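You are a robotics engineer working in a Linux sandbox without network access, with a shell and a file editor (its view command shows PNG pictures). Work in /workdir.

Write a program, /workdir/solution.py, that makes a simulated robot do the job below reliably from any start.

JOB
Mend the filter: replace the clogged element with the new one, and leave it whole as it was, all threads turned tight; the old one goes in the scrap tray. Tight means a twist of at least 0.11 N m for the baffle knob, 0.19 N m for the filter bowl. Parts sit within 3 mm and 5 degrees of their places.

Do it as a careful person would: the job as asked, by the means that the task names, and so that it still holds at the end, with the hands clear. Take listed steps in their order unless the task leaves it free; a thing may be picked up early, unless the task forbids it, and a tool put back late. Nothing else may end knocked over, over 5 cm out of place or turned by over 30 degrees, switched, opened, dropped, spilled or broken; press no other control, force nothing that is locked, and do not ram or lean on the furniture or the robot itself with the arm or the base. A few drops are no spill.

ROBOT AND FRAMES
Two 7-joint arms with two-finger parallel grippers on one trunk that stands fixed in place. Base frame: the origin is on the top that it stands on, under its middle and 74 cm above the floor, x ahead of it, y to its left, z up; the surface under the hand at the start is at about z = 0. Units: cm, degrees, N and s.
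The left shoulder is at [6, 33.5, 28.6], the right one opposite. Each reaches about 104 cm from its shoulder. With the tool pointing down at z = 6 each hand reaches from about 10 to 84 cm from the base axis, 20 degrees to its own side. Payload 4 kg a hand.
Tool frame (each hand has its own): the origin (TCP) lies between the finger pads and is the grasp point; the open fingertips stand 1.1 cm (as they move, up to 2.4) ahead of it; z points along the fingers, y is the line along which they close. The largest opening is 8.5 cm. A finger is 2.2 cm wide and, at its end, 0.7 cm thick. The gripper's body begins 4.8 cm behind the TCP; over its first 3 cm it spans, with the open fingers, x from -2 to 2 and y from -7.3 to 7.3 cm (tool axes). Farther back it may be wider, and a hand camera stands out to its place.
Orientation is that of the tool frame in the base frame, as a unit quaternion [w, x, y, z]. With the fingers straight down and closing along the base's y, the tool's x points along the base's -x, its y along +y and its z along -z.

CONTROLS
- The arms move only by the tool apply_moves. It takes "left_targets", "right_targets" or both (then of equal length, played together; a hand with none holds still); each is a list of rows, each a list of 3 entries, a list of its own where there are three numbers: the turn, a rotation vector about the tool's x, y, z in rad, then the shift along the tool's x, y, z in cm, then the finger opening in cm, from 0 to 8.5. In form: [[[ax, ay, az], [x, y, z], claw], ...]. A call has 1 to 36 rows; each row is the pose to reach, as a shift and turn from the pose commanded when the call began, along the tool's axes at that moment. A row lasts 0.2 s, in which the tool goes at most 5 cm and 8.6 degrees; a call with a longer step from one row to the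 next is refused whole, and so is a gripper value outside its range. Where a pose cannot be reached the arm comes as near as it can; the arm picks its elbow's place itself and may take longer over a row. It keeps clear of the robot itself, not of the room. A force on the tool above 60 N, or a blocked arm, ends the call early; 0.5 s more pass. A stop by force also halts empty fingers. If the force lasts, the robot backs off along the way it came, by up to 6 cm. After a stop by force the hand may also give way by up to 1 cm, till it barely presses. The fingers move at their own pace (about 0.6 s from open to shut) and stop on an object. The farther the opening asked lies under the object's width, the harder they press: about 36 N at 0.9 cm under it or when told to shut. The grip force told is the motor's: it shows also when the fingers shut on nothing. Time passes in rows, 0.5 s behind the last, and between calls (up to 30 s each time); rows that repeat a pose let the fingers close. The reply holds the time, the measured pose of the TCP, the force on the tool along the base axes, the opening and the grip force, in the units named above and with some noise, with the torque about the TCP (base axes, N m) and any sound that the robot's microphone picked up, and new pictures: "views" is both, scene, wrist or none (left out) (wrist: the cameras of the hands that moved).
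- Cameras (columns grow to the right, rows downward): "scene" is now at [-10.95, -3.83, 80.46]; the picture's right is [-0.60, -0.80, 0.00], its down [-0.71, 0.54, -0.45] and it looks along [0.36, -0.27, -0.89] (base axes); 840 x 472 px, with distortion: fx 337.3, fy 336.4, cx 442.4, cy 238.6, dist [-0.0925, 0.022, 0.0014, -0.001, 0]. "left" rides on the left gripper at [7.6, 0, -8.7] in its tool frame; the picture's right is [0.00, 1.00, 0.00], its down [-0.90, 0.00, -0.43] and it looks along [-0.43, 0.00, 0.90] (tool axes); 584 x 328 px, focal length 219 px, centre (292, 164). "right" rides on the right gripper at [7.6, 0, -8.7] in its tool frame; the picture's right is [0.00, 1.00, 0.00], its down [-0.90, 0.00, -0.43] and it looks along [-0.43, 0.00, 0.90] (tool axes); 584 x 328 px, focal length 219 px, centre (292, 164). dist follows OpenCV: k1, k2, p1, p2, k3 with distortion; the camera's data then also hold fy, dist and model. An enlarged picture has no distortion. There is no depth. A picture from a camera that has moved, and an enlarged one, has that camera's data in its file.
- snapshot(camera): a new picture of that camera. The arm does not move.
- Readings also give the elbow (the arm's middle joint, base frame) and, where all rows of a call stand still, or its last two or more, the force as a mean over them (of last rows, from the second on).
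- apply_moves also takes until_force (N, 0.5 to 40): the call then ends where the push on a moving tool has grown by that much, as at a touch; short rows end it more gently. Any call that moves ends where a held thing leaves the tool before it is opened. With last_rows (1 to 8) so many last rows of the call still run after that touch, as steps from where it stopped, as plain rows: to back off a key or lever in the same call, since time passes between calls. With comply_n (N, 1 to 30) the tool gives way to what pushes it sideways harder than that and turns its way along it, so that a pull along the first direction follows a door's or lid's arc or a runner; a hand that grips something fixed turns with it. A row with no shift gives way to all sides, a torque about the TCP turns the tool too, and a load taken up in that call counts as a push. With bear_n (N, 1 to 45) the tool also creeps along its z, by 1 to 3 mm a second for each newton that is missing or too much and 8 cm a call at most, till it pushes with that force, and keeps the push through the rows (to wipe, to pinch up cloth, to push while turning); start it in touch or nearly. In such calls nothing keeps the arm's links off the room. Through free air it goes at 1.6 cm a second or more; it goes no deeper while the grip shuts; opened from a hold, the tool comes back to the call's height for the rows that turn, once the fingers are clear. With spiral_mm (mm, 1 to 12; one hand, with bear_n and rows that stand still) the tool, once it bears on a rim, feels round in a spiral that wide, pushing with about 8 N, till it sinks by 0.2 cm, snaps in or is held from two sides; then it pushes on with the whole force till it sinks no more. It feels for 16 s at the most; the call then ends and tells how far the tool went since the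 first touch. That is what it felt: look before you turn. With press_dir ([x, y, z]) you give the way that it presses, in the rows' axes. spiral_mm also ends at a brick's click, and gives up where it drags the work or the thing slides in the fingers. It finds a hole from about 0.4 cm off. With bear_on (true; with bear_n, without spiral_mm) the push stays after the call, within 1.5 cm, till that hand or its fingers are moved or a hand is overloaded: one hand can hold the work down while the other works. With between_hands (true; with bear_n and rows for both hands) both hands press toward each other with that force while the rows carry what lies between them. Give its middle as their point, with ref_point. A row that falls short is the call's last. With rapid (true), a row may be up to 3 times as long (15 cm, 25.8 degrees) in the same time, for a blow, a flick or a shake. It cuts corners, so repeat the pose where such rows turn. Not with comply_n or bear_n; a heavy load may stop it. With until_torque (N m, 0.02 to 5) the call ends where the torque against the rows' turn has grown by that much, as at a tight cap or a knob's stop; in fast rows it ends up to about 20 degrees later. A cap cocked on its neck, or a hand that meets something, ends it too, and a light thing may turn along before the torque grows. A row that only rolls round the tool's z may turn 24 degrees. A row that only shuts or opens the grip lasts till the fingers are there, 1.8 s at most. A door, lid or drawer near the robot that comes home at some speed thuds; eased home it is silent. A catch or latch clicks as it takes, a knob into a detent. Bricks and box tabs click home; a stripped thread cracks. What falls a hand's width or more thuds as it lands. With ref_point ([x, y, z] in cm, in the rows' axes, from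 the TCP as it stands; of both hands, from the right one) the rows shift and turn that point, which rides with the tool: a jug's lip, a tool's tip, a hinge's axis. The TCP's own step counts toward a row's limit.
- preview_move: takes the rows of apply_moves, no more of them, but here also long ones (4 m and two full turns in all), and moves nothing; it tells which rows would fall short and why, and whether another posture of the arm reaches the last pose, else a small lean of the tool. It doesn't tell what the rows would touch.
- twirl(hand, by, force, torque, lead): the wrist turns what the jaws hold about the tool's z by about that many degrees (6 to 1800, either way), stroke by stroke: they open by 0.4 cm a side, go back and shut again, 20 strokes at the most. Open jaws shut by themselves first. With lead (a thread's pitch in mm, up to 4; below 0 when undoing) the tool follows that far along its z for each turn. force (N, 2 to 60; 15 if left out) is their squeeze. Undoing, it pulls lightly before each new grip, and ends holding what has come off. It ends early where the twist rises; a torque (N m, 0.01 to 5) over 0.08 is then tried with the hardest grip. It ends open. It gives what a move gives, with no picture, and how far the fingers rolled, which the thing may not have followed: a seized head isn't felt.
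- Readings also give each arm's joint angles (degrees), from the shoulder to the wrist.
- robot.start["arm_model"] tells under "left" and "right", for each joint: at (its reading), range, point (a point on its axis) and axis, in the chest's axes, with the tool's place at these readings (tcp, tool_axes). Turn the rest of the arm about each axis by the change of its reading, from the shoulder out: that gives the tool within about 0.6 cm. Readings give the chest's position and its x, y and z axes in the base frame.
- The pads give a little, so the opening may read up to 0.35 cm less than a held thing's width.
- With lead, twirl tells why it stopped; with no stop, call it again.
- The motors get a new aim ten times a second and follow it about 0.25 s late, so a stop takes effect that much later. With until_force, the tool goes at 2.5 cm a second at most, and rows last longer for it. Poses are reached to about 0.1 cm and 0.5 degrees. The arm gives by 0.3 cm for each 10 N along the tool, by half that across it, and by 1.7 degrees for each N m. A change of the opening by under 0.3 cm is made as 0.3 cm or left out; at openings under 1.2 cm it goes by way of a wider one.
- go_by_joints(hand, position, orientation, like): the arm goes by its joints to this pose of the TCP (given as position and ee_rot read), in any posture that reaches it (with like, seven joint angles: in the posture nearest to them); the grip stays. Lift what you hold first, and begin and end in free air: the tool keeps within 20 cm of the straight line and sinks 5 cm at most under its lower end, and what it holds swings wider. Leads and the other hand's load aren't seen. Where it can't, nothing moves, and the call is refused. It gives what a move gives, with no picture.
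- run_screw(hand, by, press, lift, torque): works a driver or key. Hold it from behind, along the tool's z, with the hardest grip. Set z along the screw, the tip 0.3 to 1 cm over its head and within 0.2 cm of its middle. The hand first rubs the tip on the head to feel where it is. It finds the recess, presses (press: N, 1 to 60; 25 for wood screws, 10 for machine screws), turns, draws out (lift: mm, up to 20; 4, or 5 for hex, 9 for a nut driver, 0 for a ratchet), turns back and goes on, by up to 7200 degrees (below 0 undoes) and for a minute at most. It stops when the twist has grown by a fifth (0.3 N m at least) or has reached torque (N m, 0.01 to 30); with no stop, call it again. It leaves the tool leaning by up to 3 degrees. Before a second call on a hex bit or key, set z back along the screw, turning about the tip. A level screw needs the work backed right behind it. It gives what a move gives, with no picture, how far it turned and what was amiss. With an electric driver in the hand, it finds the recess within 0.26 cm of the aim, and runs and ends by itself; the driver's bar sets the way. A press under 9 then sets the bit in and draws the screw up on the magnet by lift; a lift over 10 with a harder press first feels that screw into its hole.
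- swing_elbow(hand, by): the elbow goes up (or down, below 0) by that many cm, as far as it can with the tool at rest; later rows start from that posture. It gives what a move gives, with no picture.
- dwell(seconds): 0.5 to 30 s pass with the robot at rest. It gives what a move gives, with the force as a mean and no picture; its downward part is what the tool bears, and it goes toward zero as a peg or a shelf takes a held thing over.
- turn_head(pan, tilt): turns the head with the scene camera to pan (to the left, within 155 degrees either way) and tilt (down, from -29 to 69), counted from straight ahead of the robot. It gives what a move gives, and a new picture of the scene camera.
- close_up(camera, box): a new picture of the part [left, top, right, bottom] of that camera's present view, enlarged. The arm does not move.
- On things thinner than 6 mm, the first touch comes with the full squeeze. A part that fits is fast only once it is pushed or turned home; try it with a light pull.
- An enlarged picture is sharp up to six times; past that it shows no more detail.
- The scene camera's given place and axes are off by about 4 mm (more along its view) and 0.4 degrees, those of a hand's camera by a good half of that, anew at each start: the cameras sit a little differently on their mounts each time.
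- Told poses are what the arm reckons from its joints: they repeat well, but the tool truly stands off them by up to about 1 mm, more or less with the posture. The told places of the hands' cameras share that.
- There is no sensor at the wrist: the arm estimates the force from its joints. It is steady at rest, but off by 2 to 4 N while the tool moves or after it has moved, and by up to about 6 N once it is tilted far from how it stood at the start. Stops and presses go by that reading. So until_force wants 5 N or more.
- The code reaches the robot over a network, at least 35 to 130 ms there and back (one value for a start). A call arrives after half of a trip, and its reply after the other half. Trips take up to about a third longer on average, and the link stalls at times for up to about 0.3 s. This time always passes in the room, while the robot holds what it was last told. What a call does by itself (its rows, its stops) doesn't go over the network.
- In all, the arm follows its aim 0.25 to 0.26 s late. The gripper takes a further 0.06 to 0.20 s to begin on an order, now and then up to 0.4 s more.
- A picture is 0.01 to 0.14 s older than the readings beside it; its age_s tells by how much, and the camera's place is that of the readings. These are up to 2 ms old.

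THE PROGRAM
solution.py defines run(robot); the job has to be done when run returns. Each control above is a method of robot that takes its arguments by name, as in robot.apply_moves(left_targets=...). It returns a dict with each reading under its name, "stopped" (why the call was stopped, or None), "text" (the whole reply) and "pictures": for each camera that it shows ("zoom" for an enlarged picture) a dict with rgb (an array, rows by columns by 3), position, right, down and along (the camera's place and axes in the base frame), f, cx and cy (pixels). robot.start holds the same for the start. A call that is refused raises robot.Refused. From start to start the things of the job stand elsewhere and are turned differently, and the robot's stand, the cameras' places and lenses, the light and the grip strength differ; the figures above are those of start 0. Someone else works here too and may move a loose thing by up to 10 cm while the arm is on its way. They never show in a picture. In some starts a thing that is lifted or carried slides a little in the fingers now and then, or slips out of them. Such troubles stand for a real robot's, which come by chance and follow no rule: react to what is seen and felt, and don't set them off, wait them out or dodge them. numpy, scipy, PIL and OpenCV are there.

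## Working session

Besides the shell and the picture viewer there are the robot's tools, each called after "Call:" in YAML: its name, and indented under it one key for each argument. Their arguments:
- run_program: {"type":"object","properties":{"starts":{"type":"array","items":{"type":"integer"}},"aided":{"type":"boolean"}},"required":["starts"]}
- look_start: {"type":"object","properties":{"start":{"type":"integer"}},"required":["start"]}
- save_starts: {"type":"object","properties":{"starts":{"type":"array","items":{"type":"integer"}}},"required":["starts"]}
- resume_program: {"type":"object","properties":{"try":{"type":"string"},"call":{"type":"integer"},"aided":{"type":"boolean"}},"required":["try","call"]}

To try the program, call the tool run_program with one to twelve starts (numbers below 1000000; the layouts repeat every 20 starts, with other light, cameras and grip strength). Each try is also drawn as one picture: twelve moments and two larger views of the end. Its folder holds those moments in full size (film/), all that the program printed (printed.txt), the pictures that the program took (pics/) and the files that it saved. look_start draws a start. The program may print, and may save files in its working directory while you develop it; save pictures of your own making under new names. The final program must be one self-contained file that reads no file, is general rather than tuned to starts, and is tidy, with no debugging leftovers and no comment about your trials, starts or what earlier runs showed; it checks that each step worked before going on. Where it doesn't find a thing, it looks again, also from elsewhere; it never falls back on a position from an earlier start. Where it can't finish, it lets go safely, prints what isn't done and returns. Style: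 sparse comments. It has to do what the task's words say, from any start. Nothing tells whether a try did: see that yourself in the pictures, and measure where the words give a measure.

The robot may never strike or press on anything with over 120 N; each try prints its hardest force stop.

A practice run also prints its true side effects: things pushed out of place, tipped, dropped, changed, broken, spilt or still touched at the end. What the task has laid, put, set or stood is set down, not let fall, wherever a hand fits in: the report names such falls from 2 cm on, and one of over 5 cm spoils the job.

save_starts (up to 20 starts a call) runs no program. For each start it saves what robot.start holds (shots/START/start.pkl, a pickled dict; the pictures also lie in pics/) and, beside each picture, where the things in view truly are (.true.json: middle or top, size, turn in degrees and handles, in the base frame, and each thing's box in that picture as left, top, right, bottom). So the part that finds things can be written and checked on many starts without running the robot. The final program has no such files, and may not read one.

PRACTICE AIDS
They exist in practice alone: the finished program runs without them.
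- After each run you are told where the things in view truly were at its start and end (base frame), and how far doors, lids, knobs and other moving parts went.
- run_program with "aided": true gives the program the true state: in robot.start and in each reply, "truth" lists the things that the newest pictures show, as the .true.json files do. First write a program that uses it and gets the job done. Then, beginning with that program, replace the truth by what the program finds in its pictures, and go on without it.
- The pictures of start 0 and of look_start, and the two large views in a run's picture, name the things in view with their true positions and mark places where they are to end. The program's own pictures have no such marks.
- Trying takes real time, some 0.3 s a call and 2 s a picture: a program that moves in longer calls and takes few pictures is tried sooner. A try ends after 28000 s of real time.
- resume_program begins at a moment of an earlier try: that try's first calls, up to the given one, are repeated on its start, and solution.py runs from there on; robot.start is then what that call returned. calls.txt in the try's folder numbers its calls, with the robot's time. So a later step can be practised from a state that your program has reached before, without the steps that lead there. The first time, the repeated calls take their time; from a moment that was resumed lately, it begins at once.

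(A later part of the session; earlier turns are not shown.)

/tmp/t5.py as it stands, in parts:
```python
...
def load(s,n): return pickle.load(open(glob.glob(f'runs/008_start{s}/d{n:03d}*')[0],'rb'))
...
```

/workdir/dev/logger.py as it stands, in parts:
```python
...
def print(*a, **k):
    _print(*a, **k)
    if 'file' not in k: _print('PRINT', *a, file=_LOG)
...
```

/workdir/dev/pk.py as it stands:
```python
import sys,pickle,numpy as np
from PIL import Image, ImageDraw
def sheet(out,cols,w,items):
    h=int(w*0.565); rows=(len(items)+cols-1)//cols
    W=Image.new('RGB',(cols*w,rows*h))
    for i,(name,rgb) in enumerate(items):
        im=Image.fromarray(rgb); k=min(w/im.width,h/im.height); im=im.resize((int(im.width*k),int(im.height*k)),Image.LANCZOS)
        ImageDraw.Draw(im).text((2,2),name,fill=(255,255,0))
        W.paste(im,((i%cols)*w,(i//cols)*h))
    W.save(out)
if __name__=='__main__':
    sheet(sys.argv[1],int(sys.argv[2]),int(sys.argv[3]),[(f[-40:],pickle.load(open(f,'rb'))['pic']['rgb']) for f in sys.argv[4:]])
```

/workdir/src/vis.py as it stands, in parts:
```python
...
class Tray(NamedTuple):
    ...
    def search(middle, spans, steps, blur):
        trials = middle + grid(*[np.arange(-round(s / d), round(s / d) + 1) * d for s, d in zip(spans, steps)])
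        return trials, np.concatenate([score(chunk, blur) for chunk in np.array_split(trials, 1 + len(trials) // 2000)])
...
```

```bash
cd /workdir; cat > dev/tz.py <<'E'
import sys,re
for f in sys.argv[1:]:
    print(f[5:18]); on=False; out=''
    for l in open(f):
        if l.startswith('=='):
            if on: print(out)
            on='mount' in l and ('knob' in l or 'bowl' in l); out='  '+l.split()[1]+': '
        m=re.search(r'Tz=(\S+) w=(\S+) g=(\S+)',l)
        if on and m and 'screw_on' in l:
            t=round(float(m[1])*100); who=l.split()[2].split('/')[-1]
            out+={'feel_twist':f'{t} ','regrip':f'| G{t} ','let_go':f'OPEN{t} '}.get(who,f"({t}{'!' if 'stopped' in l else ''}) ")
        if on and 'FIT' in l and 'screw_on' in prev+prev2+prev3: out+=' z='+re.search(r'foot=\[(.*?)\]',l)[1].split()[2]+' g='+g
        if m and float(m[3])>5: g=m[3]
        prev3,prev2,prev=locals().get('prev2',''),locals().get('prev',''),l
E
python3 dev/tz.py runs/012*/log.txt; python3 - <<'E'
import pickle,glob
last=None
for f in sorted(glob.glob('/workdir/runs/012_start217/d*.pkl')):
    d=pickle.load(open(f,'rb')); t=[(t['centre'],t['tilt']) for t in d['truth'] if t['name']=='filter bowl']
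    if t and t!=last: print(f[-8:],d['tag'][-30:],t); last=t
E
```

```text
012_start200/
  knob: (1) OPEN4 | G9 (9) 9 1 0 11 (7) 22 18 5 18 | G-4 (-7) -11 -5 -10 0 (9) 9 11 4 -5 | G6 (6) (12) 17 18 10 8 | G9 (7) 9 -1 1 0 (6) 15 17 20 10 | G-10 (-10) -3 -9 2 10 (-8) -2 0 3 6 | G11 (10) (-3) 12 17 20 25 | G24 (16) 26 22 22 48 OPEN6  z=9.51 g=25.4
  bowl: (12) OPEN7 | G7 (7) -1 0 3 2 (8) -2 14 11 17 | G-3 (1) (-7!) 44 89 63 31 71 78 36 95 OPEN14  z=4.63 g=27.3
012_start201/
  knob: (8) OPEN-1 | G-12 (-12) -12 3 -8 0 (18) 24 18 30 8 | G9 (9) 1 6 3 -7 -2 2 0 6 -3 -3 19 4 13 4 -4 5 16 19 24 14 20 18 8 11 7 6 6 13 6 11 6 10 9 4 21 22 25 17 14 11 OPEN1  z=9.92 g=28.5(20!) OPEN22 | G20 (16) 7 6 8 13 (-10) -6 7 5 12 | G-6 (-4) (10) 13 22 14 4 | G10 (8) (14) 14 14 19 31 | G10 (8) -2 13 7 -4 (7) 2 2 1 -6 | G1 (0) (20) 12 7 10 3 | G6 (4) (24) 17 12 3 -7 | G-6 (-2) (-12!) 40 57 61 57 34 51 69 48 OPEN22  z=9.54 g=31.1
  bowl: (10) OPEN4 | G9 (7) 6 6 3 16 (12) 10 10 6 16 | G8 (5) (-30!) 41 59 101 71 59 78 103 71 OPEN-4  z=4.5 g=32.7
012_start203/
  knob: (-6) OPEN-8 | G2 (4) 8 -2 -7 -5 (12) 5 -16 -2 13 | G-7 (-9) (-2) 13 5 6 5 | G12 (10) 6 7 5 1 (-7) -15 -1 4 -7 | G-17 (-17) (1!) 8 22 1 -1 (-5) -3 -6 2 -7 | G-1 (-3) (-10) 6 15 12 2 | G-12 (-12) (-7!) 29 44 36 20 | G18 (-9) 35 36 18 13 OPEN9  z=9.49 g=32.2
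  bowl: (12) OPEN6 | G2 (2) 12 -10 3 2 (7) 1 11 -11 -1 | G7 (6) (-26!) 36 34 46 79 50 32 91 67 OPEN0  z=4.66 g=35.1
012_start206/
  knob: (1) OPEN2 | G-1 (-2) 13 17 3 -4 (2) 12 1 14 9 | G-2 (-3) (7) -4 -2 -2 -1 | G-4 (-4) (-14) 4 10 2 17 | G-3 (-3) (0) -7 -3 -1 -8 | G-2 (-2) (4) 6 -8 -5 -9 | G-3 (-7) (-10!) 43 45 35 45 | G6 (0) 32 48 44 41 OPEN-1  z=9.52 g=36.1
  bowl: (4!) OPEN3 | G5 (3) 6 13 17 21 (23) 5 19 5 11 | G6 (6) (11) 12 11 12 -5 | G3 (2) (-7!) 51 53 87 76 91 116 76 61 OPEN4  z=4.67 g=33.8
012_start207/
  knob: (6) OPEN-4 | G-4 (-4) -5 -1 3 -4 (-11) 3 -9 -1 -3 | G-6 (-6) (-5) -11 -16 1 -3 | G-10 (-11) (-7) -12 -3 -9 -12 | G-15 (-17) (5) -24 -15 -5 6 | G-1 (-4) (-10) 5 -2 -26 -8 | G-17 (-17) (1) 35 38 -7 12 | G-13 (2) 28 27 12 42 OPEN0  z=9.49 g=46.3
  bowl: (3) OPEN0 | G-11 (-10) -9 -5 1 12 (6) -11 -10 10 -17 | G-2 (-2) (-44!) 37 87 52 67 96 67 62 82 OPEN-10  z=4.56 g=42.8
012_start217/
  knob: (6!) OPEN5 | G4 (3) 7 19 14 6 (11) 28 23 13 13 | G2 (3) (6) 12 7 9 6 | G8 (9) (14) 15 15 12 12 | G14 (11) (16) 15 12 11 12 | G16 (15) (1) 10 3 8 17 | G8 (8) (13) 15 21 20 12 | G9 (9) (-21!) 49 48 29 22 38 44 36 34 OPEN13  z=9.53 g=22.9
d005.pkl prepare/scene [([26.0, -2.0, 9.2], 0)]
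d049.pkl _h/take_off/inspect_load/close [([26.1, -2.1, 18.3], 0)]
d050.pkl _h/park/survey/wide [([26.0, -2.1, 18.3], 0)]
d058.pkl rk/set_down/inspect_load/close [([14.0, 6.9, 8.1], 1)]
d065.pkl _h/park/examine/close [([14.1, 7.0, 4.6], 0)]
d240.pkl pick_up/locate/survey/wide [([10.1, 6.4, 2.4], 90)]
d241.pkl pick_up/locate/survey/scene [([9.8, 6.5, 2.4], 90)]
d244.pkl pick_up/locate/examine/close [([9.6, 6.8, 2.4], 90)]
```

```bash
cd /workdir; python3 - <<'E'
import pickle,glob
for f in sorted(glob.glob('/workdir/runs/012_start217/d*.pkl'))[11:42]:
    d=pickle.load(open(f,'rb')); t=[(t['centre'],t['tilt'],t['yaw']) for t in d['truth'] if t['name']=='filter bowl']
    if t: print(f[-8:],d['tag'][-30:],t)
E
awk '/== knob mount/,/== bowl mount/' runs/012_start217/log.txt | grep -v "feel_twist\|preview" | cut -c1-150 | sed 's/_h\///' | head -22;  python3 dev/pk.py /tmp/a.png 3 600 runs/012_start217/d{065,240,241,244}.pkl $(ls runs/012_start217/d1[5-9]*.pkl | head -2)
```

```text
d049.pkl _h/take_off/inspect_load/close [([26.1, -2.1, 18.3], 0, 151.0)]
d050.pkl _h/park/survey/wide [([26.0, -2.1, 18.3], 0, 151.0)]
d051.pkl _h/park/survey/scene [([26.0, -2.1, 18.3], 0, 151.0)]
d058.pkl rk/set_down/inspect_load/close [([14.0, 6.9, 8.1], 1, -17.0)]
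d065.pkl _h/park/examine/close [([14.1, 7.0, 4.6], 0, -17.0)]
d092.pkl _h/take_off/inspect_load/close [([14.1, 7.0, 4.6], 0, -17.0)]
d093.pkl _h/park/survey/wide [([14.1, 7.0, 4.6], 0, -17.0)]
d094.pkl _h/park/survey/scene [([14.1, 7.0, 4.6], 0, -17.0)]
d101.pkl rk/set_down/inspect_load/close [([14.1, 7.0, 4.6], 0, -17.0)]
d108.pkl _h/park/examine/close [([14.1, 7.0, 4.6], 0, -17.0)]
d115.pkl _h/take_off/inspect_load/close [([14.1, 7.0, 4.6], 0, -17.0)]
d118.pkl _h/scrap/survey/wide [([14.1, 7.0, 4.6], 0, -17.0)]
d119.pkl _h/scrap/survey/scene [([14.1, 7.0, 4.6], 0, -17.0)]
d122.pkl ap/set_down/inspect_load/close [([14.1, 7.0, 4.6], 0, -17.0)]
d128.pkl _h/scrap/survey/wide [([14.1, 7.0, 4.6], 0, -17.0)]
d129.pkl _h/scrap/survey/scene [([14.1, 7.0, 4.6], 0, -17.0)]
d133.pkl pick_up/locate/survey/wide [([14.1, 7.0, 4.6], 0, -17.0)]
d134.pkl pick_up/locate/survey/scene [([14.1, 7.0, 4.6], 0, -17.0)]
d137.pkl pick_up/locate/examine/close [([14.1, 7.0, 4.6], 0, -17.0)]
d142.pkl _h/pick_up/inspect_load/close [([14.1, 7.0, 4.6], 0, -17.0)]
d144.pkl ount/put_on/inspect_load/close [([14.1, 7.0, 4.6], 0, -17.0)]
d154.pkl h/mount/height_on_filter/close [([14.1, 7.0, 4.6], 0, -17.0)]
d157.pkl pick_up/locate/survey/wide [([14.1, 7.0, 4.6], 0, -17.0)]
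d158.pkl pick_up/locate/survey/scene [([14.1, 7.0, 4.6], 0, -17.0)]
d161.pkl pick_up/locate/examine/close [([14.1, 7.0, 4.6], 0, -17.0)]
d166.pkl _h/pick_up/inspect_load/close [([14.1, 7.0, 4.6], 0, -17.0)]
d168.pkl ount/put_on/inspect_load/close [([14.1, 7.0, 4.6], 0, -17.0)]
d237.pkl h/mount/height_on_filter/close [([14.1, 7.0, 4.6], 0, -17.0)]
d240.pkl pick_up/locate/survey/wide [([10.1, 6.4, 2.4], 90, -48.0)]
d241.pkl pick_up/locate/survey/scene [([9.8, 6.5, 2.4], 90, -48.0)]
d244.pkl pick_up/locate/examine/close [([9.6, 6.8, 2.4], 90, -48.0)]
== knob mount stroke [-272.49   47.51] axis [26.03 -2.05] shift [-0.31 -0.04  0.05]
156 t=287.0 pick_up/locate/travel p=[19.06 18.03 15.94] yaw=-150 j7=-60 F=[ 0.8  2.6 -0.4] Tz=0.02 w=4.74 g=0.1  
157 snapshot pick_up/locate/survey/wide {'camera': 'right'}
158 close_up pick_up/locate/survey/scene {'camera': 'scene', 'box': [240, 139, 644, 373]}
   TRAY True (array([15.6 , -8.05]), 1.0) [15.7, -7.5, 1.4]
   GUESS knob [([19.2, 18.0], 0, 1.0), ([26.4, -8.0], 0, 0.17)] [19.1, 18.1, 0.8]
160 t=289.3 locate/examine/travel p=[19.05 18.    5.91] yaw=-150 j7=-64 F=[ 1.1  1.2 -0.1] Tz=0.02 w=4.74 g=0.0  
161 close_up pick_up/locate/examine/close {'camera': 'right', 'box': [240, 119, 348, 221]}
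   FIT knob foot=[19.2  18.02  0.  ] tilt=0.0 moved=[0.   0.02 0.  ] score=0.80 fill=0.98 err=[ 0.1  -0.08 -0.01] ttilt=0 tyaw=-175.0
162 t=290.4 pick_up/reach_down p=[19.04 18.02  5.96] yaw=-150 j7=-64 F=[ 1.3  0.4 -0.8] Tz=0.04 w=4.74 g=0.0  
163 t=292.5 pick_up/reach_down/lower p=[19.08 18.03  2.82] yaw=-150 j7=-65 F=[1.2 2.5 0.7] Tz=0.17 w=4.74 g=0.1 {'until_force': 6} 
164 t=293.7 pick_up/grasp p=[19.06 18.01  2.79] yaw=-150 j7=-65 F=[1.2 2.5 0.6] Tz=0.16 w=2.59 g=23.0  
165 t=295.0 pick_up p=[19.1  18.04  5.81] yaw=-150 j7=-64 F=[ 0.2 -0.8 -1.5] Tz=0.01 w=2.59 g=23.0  
166 close_up pick_up/inspect_load/close {'camera': 'right', 'box': [245, 139, 342, 243]}
   FIT knob foot=[19.25 18.03  3.05] tilt=0.2 moved=[ 0.04 -0.06  0.03] score=0.73 fill=0.93 err=[0.05 0.03 0.04] ttilt=0 tyaw=-175.0
167 t=302.0 mount/put_on/travel p=[26.08 -1.96 15.93] yaw=48 j7=115 F=[-0.9  0.6 -2.3] Tz=0.1 w=2.59 g=22.8  
168 close_up mount/put_on/inspect_load/close {'camera': 'right', 'box': [246, 140, 342, 243]}
   FIT knob foot=[25.99 -2.16 13.28] tilt=0.3 moved=[ 0.   -0.1   0.11] score=0.74 fill=0.78 err=[-0.11 -0.16  0.17] ttilt=0 tyaw=23.0
169 t=304.0 mount/put_on p=[26.16 -1.91 13.91] yaw=48 j7=114 F=[ 0.4  2.  -0.8] Tz=0.13 w=2.59 g=22.7  
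170 t=304.9 mount/put_on p=[26.17 -1.93 13.95] yaw=48 j7=114 F=[ 0.4  2.  -0.9] Tz=0.12 w=2.59 g=23.0  
171 t=306.6 mount/put_on/lower p=[26.09 -1.87 13.37] yaw=48 j7=113 F=[-0.1  1.5 -1. ] Tz=0.1 w=2.59 g=22.9 {'until_force': 5} stopped in row 5 (right 
172 t=307.4 mount/put_on/lower p=[26.22 -1.96 13.93] yaw=48 j7=114 F=[ 0.4  1.7 -0.3] Tz=0.04 w=2.59 g=22.9  
```

View /tmp/a.png

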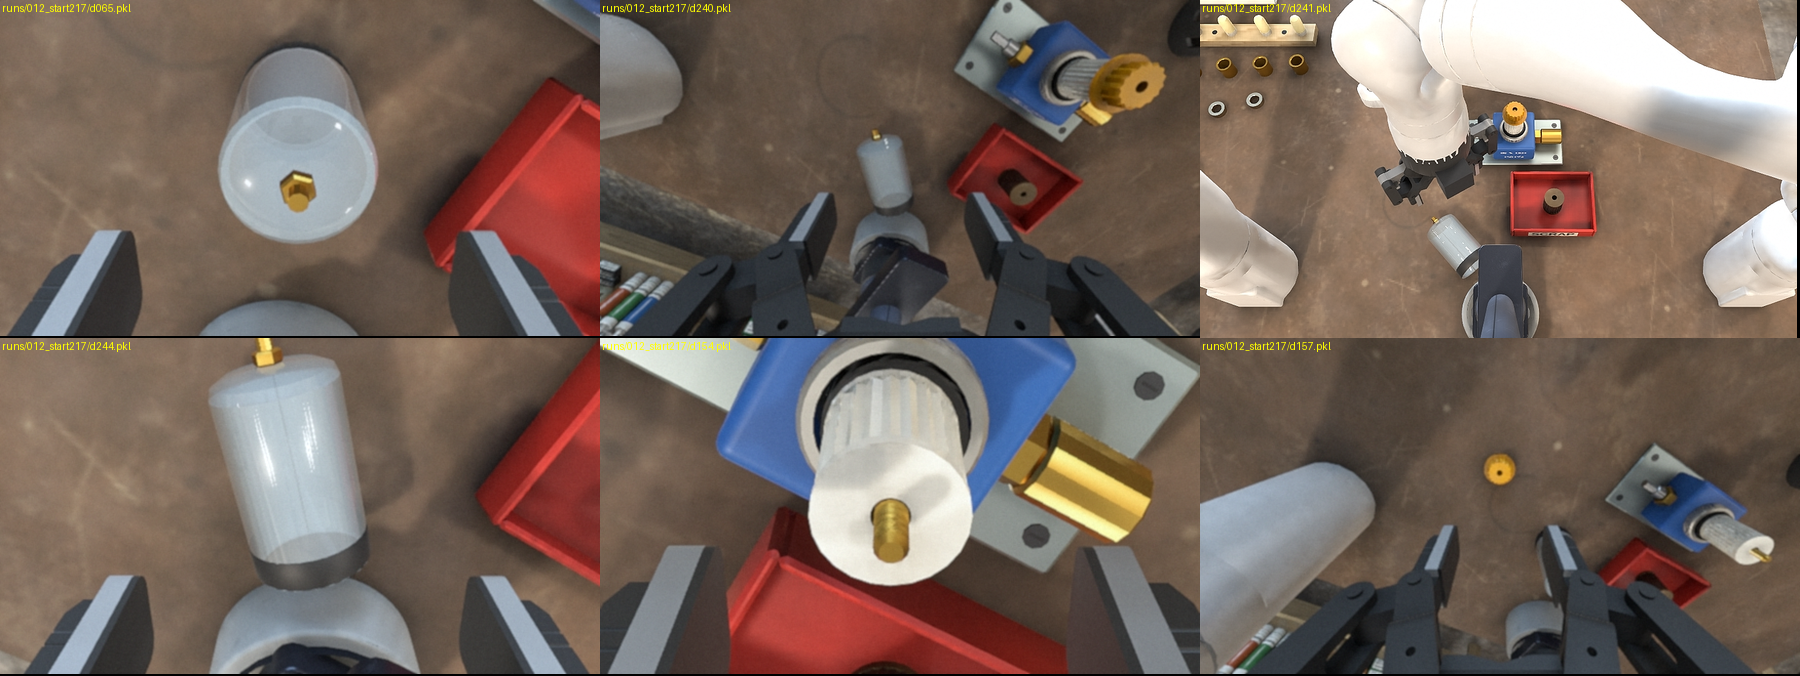

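```bash
cd /workdir; cat > dev/ins.py <<'E'
import sys,re
for f in sys.argv[1:]:
    print(f[5:18]); out=None
    for l in open(f):
        if l.startswith('=='):
            if out: print(out)
            out='  '+l.split()[1]+': ' if 'mount' in l else None
        m=re.search(r't=\S+ (\S+) p=\[(.*?)\].*F=\[(.*?)\]',l)
        if out is not None and m:
            who=m[1]; z=m[2].split()[2]; fz=m[3].split()[2]; h=' '.join(re.findall(r'heard: \w+',l)).replace('heard: ','*')
            if 'put_on/lower' in who and 'until' in l: out+=f"L{z}{'' if 'stopped' in l else '(free)'}{h} "
            elif 'spiral' in l: out+=f"SP{z}{h} "
            elif 'snap_on' in who and (float(fz)>4 or h): out+=f"P{z}/{fz}{h} "
            elif h: out+=h+' '
        if out is not None and l.startswith('PRINT') and 'mended' not in l: out+=l[6:].strip()+' '
    print(out)
E
python3 dev/ins.py runs/012*/log.txt; grep -h spiral runs/012*/log.txt | cut -c1-420 | head -3; grep -h -A1 "inspect_load" runs/012*/log.txt | grep FIT | python3 -c "
import sys,re,numpy as np,collections
D=collections.defaultdict(list)
for l in sys.stdin:
    m=np.array(re.search(r'moved=\[(.*?)\]',l)[1].split(),float); D[l.split()[1]].append([np.hypot(*m[:2]),m[2],float(re.search(r'tilt=(\S+)',l)[1]),float(re.search(r'score=(\S+)',l)[1])])
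for k,v in D.items():
    v=np.array(v); print(k,'xy',np.sort(v[:,0])[-6:].round(2),'z',np.sort(v[:,1])[[0,1,2,3,-2,-1]],'tilt',np.sort(v[:,2])[-4:],'score',np.sort(v[:,3])[:3])"; grep -h "take_off p=" runs/012*/log.txt | grep "until_force': 40" | grep "w=5" | cut -c1-150
```

```text
012_start200/
  new: L9.79 
  knob: L13.57 L13.57 SP13.05 L13.05 
  bowl: L10.81 
  guard: L12.85(free) L10.42 P15.54/8.2 P15.52/12.9 P15.51/17.3 P15.48/21.9 P15.43/27.*snap 
012_start201/
  new: L9.74 
  knob: L13.05 The knob: it is not on its seat. L13. 
  bowl: L10.78 
  guard: L12.83(free) L10.42 P15.51/4.7 P15.52/10.9 P15.5/15.6 P15.44/20.8 P15.4/25.9*snap 
012_start203/
  new: L9.73 
  knob: L13.36 L13.37 SP13. L13. 
  bowl: L10.75 
  guard: L13.42(free) L10.91 P15.51/8. P15.49/13. P15.4/17.*snap 
012_start206/
  new: L14.21 L9.7 
  knob: L13.05 
  bowl: L10.76 
  guard: L12.93(free) L10.46 P15.52/7.9 P15.5/12.5 P15.49/17.4 P15.43/21.7 P15.4/27.2*snap 
012_start207/
  new: L11.14 L11. SP9.76 L9.77 
  knob: L13.67 L13.64 SP13.17 L13.17 
  bowl: L10.7 
  guard: L12.88(free) L10.4 P15.57/7. P15.54/13.6 P15.51/18.4 P15.49/23.3 P15.42/30.2*snap 
012_start217/
  new: L14.35 L14.5 SP9.84 L9.83 
  knob: L13.37 L13.5 SP13.01 L13.01 
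  bowl: Stopped: the bowl cannot be found. Not done: screw on the bowl, put back the guard. 
170 t=301.1 _h/mount/put_on p=[25.98 -2.02 13.05] yaw=48 j7=110 F=[0.5 0.1 1.1] Tz=0.15 w=2.6 g=26.4 {'bear_n': 8, 'spiral_mm': 4} stopped in row 2 (right hand): it sank and bears again, or is held from two sides; the commanded pose is now t the right tool went since the first touch: [-0.09, -0.22, -0.51]
182 t=320.8 _h/mount/put_on p=[21.04 -6.92 13.  ] yaw=51 j7=113 F=[ 1.1 -0.8 -0.2] Tz=0.01 w=2.6 g=33.1 {'bear_n': 8, 'spiral_mm': 4} stopped in row 2 (right hand): it sank and bears again, or is held from two sides; the commanded pose is now t the right tool went since the first touch: [-0.06, -0.08, -0.39]
150 t=276.4 _h/mount/put_on p=[25.95 -1.95  9.76] yaw=-150 j7=-44 F=[-3.  -1.5 -1.6] Tz=0.0 w=2.74 g=17.7 {'bear_n': 8, 'spiral_mm': 4} stopped in row 2 (right hand): it sank and bears again, or is held from two sides; the commanded pose is now t the right tool went since the first touch: [-0.06, 0.03, -0.07]
guard xy [0.1  0.11 0.12 0.14 0.17 0.22] z [-0.44 -0.18 -0.15 -0.07  0.07  0.08] tilt [0.6 0.7 1.5 2.2] score [0.57 0.57 0.58]
bowl xy [0.12 0.12 0.13 0.14 0.15 0.25] z [-0.22 -0.12 -0.05 -0.04  0.12  0.15] tilt [0.6 0.7 0.8 1. ] score [0.53 0.55 0.57]
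knob xy [0.11 0.12 0.12 0.13 0.15 0.16] z [-0.19 -0.14 -0.11 -0.09  0.18  0.24] tilt [0.5 0.5 0.7 0.7] score [0.7  0.7  0.71]
clogged xy [0.07 0.09 0.12 0.12 0.17 0.22] z [-1.95 -0.06 -0.06 -0.03  0.09  0.16] tilt [ 1.5  2.   3.1 11.6] score [0.61 0.63 0.66]
new xy [0.06 0.07 0.08 0.08 0.08 0.09] z [-0.12 -0.07 -0.01  0.    0.04  0.06] tilt [0.3 0.5 0.5 0.5] score [0.6  0.61 0.62]
20 t=35.7 _h/take_off p=[25.92 -1.94 12.84] yaw=-150 j7=-78 F=[-0.5 -2.8 -0.5] Tz=-0.07 w=5.61 g=28.0 {'until_force': 40}  heard: pop
20 t=34.9 _h/take_off p=[20.96  3.15 12.97] yaw=-150 j7=-83 F=[ 0.6 -3.1 -1.8] Tz=0.05 w=5.6 g=30.9 {'until_force': 40}  heard: pop
20 t=34.1 _h/take_off p=[20.82 -7.   12.81] yaw=-150 j7=-78 F=[-0.9 -0.8 -1. ] Tz=-0.03 w=5.59 g=31.9 {'until_force': 40}  heard: pop
20 t=34.5 _h/take_off p=[25.98 -7.07 12.73] yaw=-150 j7=-65 F=[ 0.5 -0.3  0. ] Tz=0.02 w=5.59 g=34.6 {'until_force': 40}  heard: pop
20 t=35.2 _h/take_off p=[25.98 -1.88 12.77] yaw=-150 j7=-70 F=[-1.2 -2.1 -3.8] Tz=-0.13 w=5.59 g=40.6 {'until_force': 40}  heard: pop
20 t=37.0 _h/take_off p=[26.07 -2.05 12.73] yaw=-150 j7=-68 F=[-1.3  2.8 -4.9] Tz=0.07 w=5.59 g=24.4 {'until_force': 40}  heard: pop
```

```bash
cd /workdir && ls && cat build.sh && wc -l src/* dev/* && cat src/vis.py
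```

```text
build.sh
dev
pics
runs
shots
solution.py
src
start0
#!/bin/bash
# build.sh [dev]
cd /workdir
cat src/vis.py src/ctl.py > solution.py
[ "$1" = dev ] && cat dev/logger.py $2 >> solution.py
python3 -m pyflakes solution.py 2>/dev/null | head; python3 -c "import ast;ast.parse(open('solution.py').read())"; wc -l solution.py
   765 src/ctl.py
   364 src/vis.py
    19 dev/e1.py
     7 dev/e2.py
    19 dev/e3.py
    27 dev/e4.py
    29 dev/e5.py
   126 dev/e6.py
    49 dev/e6f.py
    56 dev/e7.py
    20 dev/e8.py
    16 dev/ins.py
    52 dev/lib0.py
    75 dev/lib1.py
    64 dev/logger.py
    84 dev/mock.py
    12 dev/pk.py
    10 dev/sheet.py
    14 dev/tz.py
   307 dev/vis_v1.py
  2115 total
"""Replace the clogged element of a compressed-air filter. Units: cm, degrees, N, N m."""
from dataclasses import dataclass
from itertools import product
from typing import NamedTuple

import cv2
import numpy as np
from scipy import ndimage
from scipy.spatial.distance import cdist
from scipy.spatial.transform import Rotation

X, Y, UP = np.eye(3)


@dataclass(frozen=True)
class Part:
    """A solid of revolution. Circles are (radius, height above its foot)."""
    name: str
    colour: str
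    hull: tuple
    edges: tuple        # circles with their kind: rim of a top or foot, hole in one, line on the wall
    width: float        # where the fingers hold it
    squeeze: float      # opening asked
    grip_height: float  # of the TCP above its foot
    seat: float         # height of its foot in the whole filter
    play: float = 0.0   # how far above its seat it rests before it is fastened
    pitch: float = 0.0
    tight: float = 0.0

    @property
    def radius(self):
        return max(r for r, _ in self.hull)

    @property
    def height(self):
        return max(z for _, z in self.hull)

    @property
    def top(self):
        return max(z for _, z, _ in self.edges)


GUARD = Part('guard', 'dark', ((2.85, 0.0), (2.85, 8.3)),
             ((2.7, 8.4, 'top'), (0.99, 8.4, 'top hole'), (2.85, 8.1, 'wall'), (2.85, 0.0, 'foot')),
             width=5.7, squeeze=4.6, grip_height=5.7, seat=4.6, play=0.2)
BOWL = Part('bowl', 'clear', ((2.45, 0.0), (2.45, 7.6)),
            ((2.3, 7.68, 'top'), (0.27, 9.17, 'top hole'), (2.45, 7.3, 'wall'), (2.45, 0.0, 'foot')),
            width=4.9, squeeze=3.8, grip_height=5.7, seat=4.6, play=0.4, pitch=0.2, tight=0.19)
KNOB = Part('knob', 'orange', ((1.7, 0.0), (1.7, 0.35), (1.3, 1.6)),
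            ((1.7, 0.0, 'foot'), (1.7, 0.35, 'wall'), (1.24, 1.48, 'top star'), (0.32, 1.58, 'top hole'),
             (0.32, 0.0, 'foot hole')),
            width=2.6, squeeze=1.6, grip_height=2.85, seat=9.6, play=0.6, pitch=0.1, tight=0.11)
OLD, NEW = (Part(name, colour, ((1.4, 0.0), (1.4, 3.6)),
                 ((1.4, 3.6, 'top'), (0.35, 3.6, 'top hole'), (1.4, 0.0, 'foot'), (0.35, 0.0, 'foot hole')),
                 width=2.8, squeeze=2.5, grip_height=3.8, seat=6.0)
            for name, colour in (('clogged element', 'brown'), ('new element', 'white')))
STUD_TOP = 10.7
TRAY_SIZE = np.array([12.0, 9.0, 2.8])
TRAY_FLOOR = 0.4
TIPS = 2.4  # how far the fingertips reach past the TCP
HOVER = 4.4  # TCP height above a part that is looked at
WORK_YAW = -150.0


class Retry(Exception):
    """A step went wrong; a new look and another try may mend it."""


class Unfinished(Exception):
    """The job cannot be taken further."""


def unit(v):
    return v / (np.linalg.norm(v, axis=-1, keepdims=True) + 1e-9)


def dot(a, b):
    return (a * b).sum(-1, keepdims=True)


def ramp(value, low, high):
    return np.clip((value - low) / (high - low), 0, 1)


def grid(*axes):
    return np.stack(np.meshgrid(*axes, indexing='ij'), -1).reshape(-1, len(axes))


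def on_level(xy, z):
    return np.c_[xy, np.full(len(xy), z)]


def apart(a, b):
    """Distance as seen from above."""
    return np.linalg.norm(np.asarray(a)[..., :2] - np.asarray(b)[..., :2], axis=-1)


class View:
    """An undistorted picture. Its colours are log ratios to the colour of the table."""

    def __init__(self, picture, shift=0.0, table=None):
        self.eye = np.array(picture['position'], float) + shift
        self.axes = np.array([picture['right'], picture['down'], picture['along']], float)
        self.f = picture['f']
        self.centre = np.array([picture['cx'], picture['cy']]) - 0.5
        log = np.log(cv2.GaussianBlur(np.asarray(picture['rgb'], np.float32), (0, 0), 0.8) + 6)
        self.colours = np.dstack([log[..., 0] - log[..., 1], log[..., 1] - log[..., 2], log.mean(2)])
        if table is None:
            table = np.nanmedian(self.sample(self.colours, grid(np.arange(10, 38), np.arange(-24, 25), [0]), np.nan), 0)
        self.table = np.asarray(table, np.float32)
        self.colours -= self.table
        self.scale = 1.0  # pixels per cm at the thing looked at
        self.masks, self.tensors = {}, {}

    def project(self, points):
        local = (points - self.eye) @ self.axes.T
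        return self.centre + self.f * local[..., :2] / np.maximum(local[..., 2:], 0.5)

    def at(self, image, pixels, outside=0.0):
        flat = pixels.reshape(-1, 2).astype(np.float32)
        padded = np.pad(flat, ((0, -len(flat) % 1024), (0, 0))).reshape(-1, 1024, 2)
        values = cv2.remap(image, padded, None, cv2.INTER_LINEAR, borderValue=(outside,) * 4)
        return values.reshape(-1, *image.shape[2:])[:len(flat)].reshape(pixels.shape[:-1] + image.shape[2:])

    def sample(self, image, points, outside=0.0):
        return self.at(image, self.project(points), outside)

    def mask(self, colour):
        """0 to 1 for each pixel: how well it has this colour."""
        if not self.masks:
            self.masks = {name: mask.astype(np.float32) for name, mask in self.classify().items()}
        return self.masks[colour]

    def classify(self):
        red, yellow, light = np.moveaxis(cv2.GaussianBlur(self.colours, (0, 0), 0.8), 2, 0)
        cool = -(red + yellow)
        blue = ramp(cool, 0.65, 0.9)
        grey = ramp(cool, 0.12, 0.24) * (1 - blue)
        table = ramp(np.hypot(red, 0.8 * yellow), 0.16, 0.09) * ramp(light, 0.8, 0.6) * ramp(light, -1.3, -0.9)
        return {
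            'table': table,
            'blue': blue,
            'red': ramp(red, 0.18, 0.3) * ramp(yellow, 0.25, 0.1),
            'orange': ramp(yellow, 0.25, 0.45),
            'white': grey * ramp(light, -0.5, 0.4),
            'dark': grey * ramp(light, 0.55, 0.3),
            'clear': ramp(cool, 0.06, 0.18) * (1 - blue) * ramp(light, -0.7, -0.3) * ramp(light, 0.95, 0.7),
            'brown': np.maximum(ramp(yellow, 0.06, 0.14) * ramp(yellow, 0.6, 0.4), ramp(light, -0.4, -0.7) * (1 - grey)),
        }

    def tensor(self, blur):
        if blur not in self.tensors:
            smooth = cv2.GaussianBlur(self.colours, (0, 0), blur) * np.float32([2.5, 2.0, 1.0])
            gx, gy = (cv2.Sobel(smooth, cv2.CV_32F, a, 1 - a) * (blur + 1) / 3.2 for a in (1, 0))
            self.tensors[blur] = np.dstack([(gx * gx - gy * gy).sum(2), 2 * (gx * gy).sum(2)])
        return self.tensors[blur]

    def edge_strength(self, points, tangents, blur):
        """0 to 1: how clearly the picture has an edge at these points, along these tangents."""
        pixels = self.project(points)
        t = unit(self.project(points + 0.05 * tangents) - pixels)
        j = self.at(self.tensor(max(0.8, round(2 * blur * self.scale) / 2)), pixels)
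        across = j[..., 0] * (t[..., 1] ** 2 - t[..., 0] ** 2) - 2 * j[..., 1] * t[..., 0] * t[..., 1]
        step = np.sqrt(np.maximum(across, 0))
        return step / (step + 0.3)


@dataclass
class Pose:
    """Where a part's foot is and where its axis points, with the score of the fit that told it."""
    foot: np.ndarray
    axis: np.ndarray
    score: float = 0.0

    def point(self, height):
        return self.foot + height * self.axis

    @property
    def tilt(self):
        return np.degrees(np.arccos(np.clip(self.axis[2], -1, 1)))


class Tray(NamedTuple):
    middle: np.ndarray
    heading: float
    score: float

    def outside(self, xy):
        """How far these points lie outside its walls."""
        local = (xy - self.middle) @ [1, 1j] / np.exp(1j * np.radians(self.heading))
        return np.maximum(np.abs(local.real) - TRAY_SIZE[0] / 2, np.abs(local.imag) - TRAY_SIZE[1] / 2)


def outline(part, pose, margin=0.0):
    """Points on a cylinder round the part."""
    angles = np.linspace(0, 2 * np.pi, 12, endpoint=False)
    ring = (part.radius + margin) * np.c_[np.cos(angles), np.sin(angles)] @ np.linalg.svd(pose.axis[None])[2][1:]
    return np.concatenate([pose.point(z) + ring for z in np.linspace(0, part.top, 5)])


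def facing(view, feet, axes):
    """For each pose: the radial direction toward the camera, the one across it, the camera's range and height."""
    sight = view.eye - feet
    height = dot(sight, axes)
    radial = sight - height * axes + 1e-4
    toward = unit(radial)
    return toward[:, None], np.cross(axes, toward)[:, None], dot(radial, toward), height


def contour_score(view, part, feet, axes, blur, sides=True):
    """How well the picture's edges follow the part's visible circles and flanks, for each pose."""
    toward, across, distance, height = facing(view, feet, axes)
    feet, axes = feet[:, None], axes[:, None]
    total = weights = 0
    for r, z, kind in part.edges:
        angles = np.linspace(0, 2 * np.pi, 32 if r > 1.1 else 16, endpoint=False)[:, None]
        cos, sin = np.cos(angles), np.sin(angles)
        near = distance * cos[:, 0] > r
        face = height > z if kind.startswith('top') else height < z
        shown = near if kind == 'wall' else face & (angles[:, 0] >= 0) if kind.endswith('hole') else near | face
        if shown.any():
            points = feet + z * axes + r * (cos * toward + sin * across)
            soft = max(blur, 0.08) if 'star' in kind else blur
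            total += (shown * view.edge_strength(points, cos * across - sin * toward, soft)).sum(1)
            weights += shown.sum(1)
    if sides and part.height > part.radius:
        r, top = part.radius, part.height
        cos = np.minimum(r / distance, 1)[:, None]
        for side in (-1, 1):
            points = feet + np.linspace(0.1, 0.9, 8)[:, None] * top * axes
            points = points + r * (cos * toward + side * np.sqrt(1 - cos ** 2) * across)
            total += view.edge_strength(points, axes, blur).sum(1)
            weights += 8
    return total / weights


def silhouette(view, part, feet, axes, margin):
    """Points round the outline of the part, grown by the margin, for each pose."""
    toward, across, _, height = facing(view, feet, axes)
    arc = np.radians(np.linspace(-75, 75, 7))
    angles = np.r_[arc, np.full(4, np.pi / 2), arc + np.pi, np.full(4, -np.pi / 2)][:, None]
    share = np.r_[np.zeros(7), np.linspace(0.1, 0.9, 4), np.ones(7), np.linspace(0.1, 0.9, 4)]
    share = np.where(height > part.height / 2, share, 1 - share)[..., None]
    r = part.hull[0][0] + share * (part.hull[-1][0] - part.hull[0][0]) + margin
    z = share * (part.height + 2 * margin) - margin
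    return feet[:, None] + z * axes[:, None] + r * (np.cos(angles) * toward + np.sin(angles) * across)


def fill_score(view, part, feet, axes):
    """The share of the part's outline that has its colour."""
    rim = silhouette(view, part, feet, axes, -0.25)
    middle = (feet + axes * part.height / 2)[:, None]
    return view.sample(view.mask(part.colour), np.concatenate([rim, (rim + middle) / 2], 1)).mean(1)


def patch_score(view, part, feet, axes):
    """High where the part's outline is filled with its colour and has bare table round it."""
    around = silhouette(view, part, feet, axes, 0.5)
    colour, table = (view.sample(view.mask(name), around, 0.5).mean(1) for name in (part.colour, 'table'))
    return fill_score(view, part, feet, axes) - 0.6 * colour - 0.4 * (1 - table)


def shows(view, part, pose):
    return pose.score > 0.38 and fill_score(view, part, pose.foot[None], pose.axis[None])[0] > 0.35


def resting(part, xy, tilt, heading=0.0, floor=0.0):
    """Feet and axes of a part whose middle is over xy and whose lowest point is on the floor."""
    tilt, heading = np.broadcast_arrays(np.radians(tilt), np.radians(heading), xy[:, 0])[:2]
    axes = np.stack([np.sin(tilt) * np.cos(heading), np.sin(tilt) * np.sin(heading), np.cos(tilt)], 1)
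    z = floor + np.max([r * np.sin(tilt) - h * np.cos(tilt) for r, h in part.hull], 0)
    return np.c_[xy - axes[:, :2] * part.height / 2, z], axes


def narrow(score, start, spans, steps, blurs=(0.1, 0.06, 0.035, 0.035), leads=4):
    """Grid search that follows up its best leads, finer and on a sharper picture in each round."""
    def search(middle, spans, steps, blur):
        trials = middle + grid(*[np.arange(-round(s / d), round(s / d) + 1) * d for s, d in zip(spans, steps)])
        return trials, np.concatenate([score(chunk, blur) for chunk in np.array_split(trials, 1 + len(trials) // 2000)])
    steps = np.array(steps, float)
    coarse, values = search(np.array(start, float), spans, steps, blurs[0])
    results = []
    for _ in range(leads):
        best = coarse[values.argmax()]
        values[(np.abs(coarse - best) < 2.5 * steps).all(1)] = -np.inf
        for k, blur in enumerate(blurs[1:], 1):
            trials, scores = search(best, 2 * steps / 2 ** k, steps / 2 ** k, blur)
            best = trials[scores.argmax()]
        results.append((best, scores.max()))
    return max(results, key=lambda result: result[1])


def find_patches(view, part, area, tilts, count=3):
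    """The likeliest places of a loose part among the given points of the table."""
    found = []
    for tilt in tilts:
        lying = 0 < tilt < 180
        middle = resting(part, np.zeros((1, 2)), tilt)
        level = (middle[0] + middle[1] * part.height / 2)[0, 2]
        near = view.sample(view.mask(part.colour), on_level(area, level)) > 0.3
        if not near.any():
            continue
        for heading in range(0, 180, 20) if lying else [0]:
            feet, axes = resting(part, area[near], tilt, heading)
            scores = patch_score(view, part, feet, axes) - 0.04 * lying
            found += [Pose(feet[i], axes[i], scores[i]) for i in np.flatnonzero(scores > 0.25)]
    found.sort(key=lambda pose: -pose.score)
    distinct = []
    for pose in found:
        if all(np.linalg.norm(pose.point(part.height / 2) - other.point(part.height / 2)) > 4 for other in distinct):
            distinct.append(pose)
            if len(distinct) == count:
                break
    return distinct


def fit(view, part, pose, slides, turns=(), sides=True):
    """Fit the part's contours by sliding it and turning it about its top.

    Each freedom is (direction, span, step, cost of a unit of change).
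    """
    directions, spans, steps, costs = map(np.array, zip(*slides, *turns))
    n = len(slides)

    def poses(q):
        axes = Rotation.from_rotvec(q[:, n:] @ directions[n:], degrees=True).apply(pose.axis)
        return pose.point(part.height) + q[:, :n] @ directions[:n] - part.height * axes, axes

    def score(q, blur):
        return contour_score(view, part, *poses(q), blur, sides) - np.abs(q) @ costs
    view.scale = view.f / np.linalg.norm(pose.point(part.height) - view.eye)
    best, value = narrow(score, np.zeros(len(spans)), spans, steps)
    feet, axes = poses(best[None])
    return Pose(feet[0], axes[0], value)


def find_tray(view, area):
    red = view.mask('red')
    edge = np.array([(x, y) for x in np.linspace(-1, 1, 7) for y in np.linspace(-1, 1, 5) if max(abs(x), abs(y)) == 1])

    def score(q, _):
        turn = np.exp(1j * np.radians(q[:, 2:]))
        values = []
        for margin, z in product((-0.6, 0.6), (0.2, TRAY_SIZE[2])):
            xy = q[:, :1] + 1j * q[:, 1:2] + turn * ((edge * (TRAY_SIZE[:2] / 2 + margin)) @ [1, 1j])
            values.append(view.sample(red, np.stack([xy.real, xy.imag, np.full(xy.shape, z)], -1)))
        return (values[0] + values[1]).mean(1) / 2 - np.minimum(values[2], values[3]).mean(1)
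    near = area[view.sample(red, on_level(area, 1.5)) > 0.5]
    if not len(near):
        return Tray(np.zeros(2), 0.0, 0.0)
    trials = np.concatenate([on_level(near[::2], heading) for heading in range(0, 180, 12)])
    q, value = narrow(score, trials[score(trials, 0).argmax()], (1.5, 1.5, 12), (0.3, 0.3, 3), (0, 0))
    return Tray(q[:2], q[2], value)


def find_filter(view, area):
    """The filter's axis and a score: a dark guard with a brass drain, on a blue head, on the table."""
    def share(colour, r, z):
        angles = np.linspace(0, 2 * np.pi, 16, endpoint=False)
        ring = np.c_[r * np.cos(angles), r * np.sin(angles), np.full(16, z)]
        return view.sample(view.mask(colour), on_level(area, 0)[:, None] + ring).mean(1)
    scores = share('dark', 2.0, GUARD.seat + GUARD.height) * share('table', 10, 0) * ramp(share('blue', 3.2, 3.5), 0, 0.3)
    scores *= 0.5 + share('orange', 0.2, BOWL.seat + 8.8) / 2
    return area[scores.argmax()], scores.max()
```

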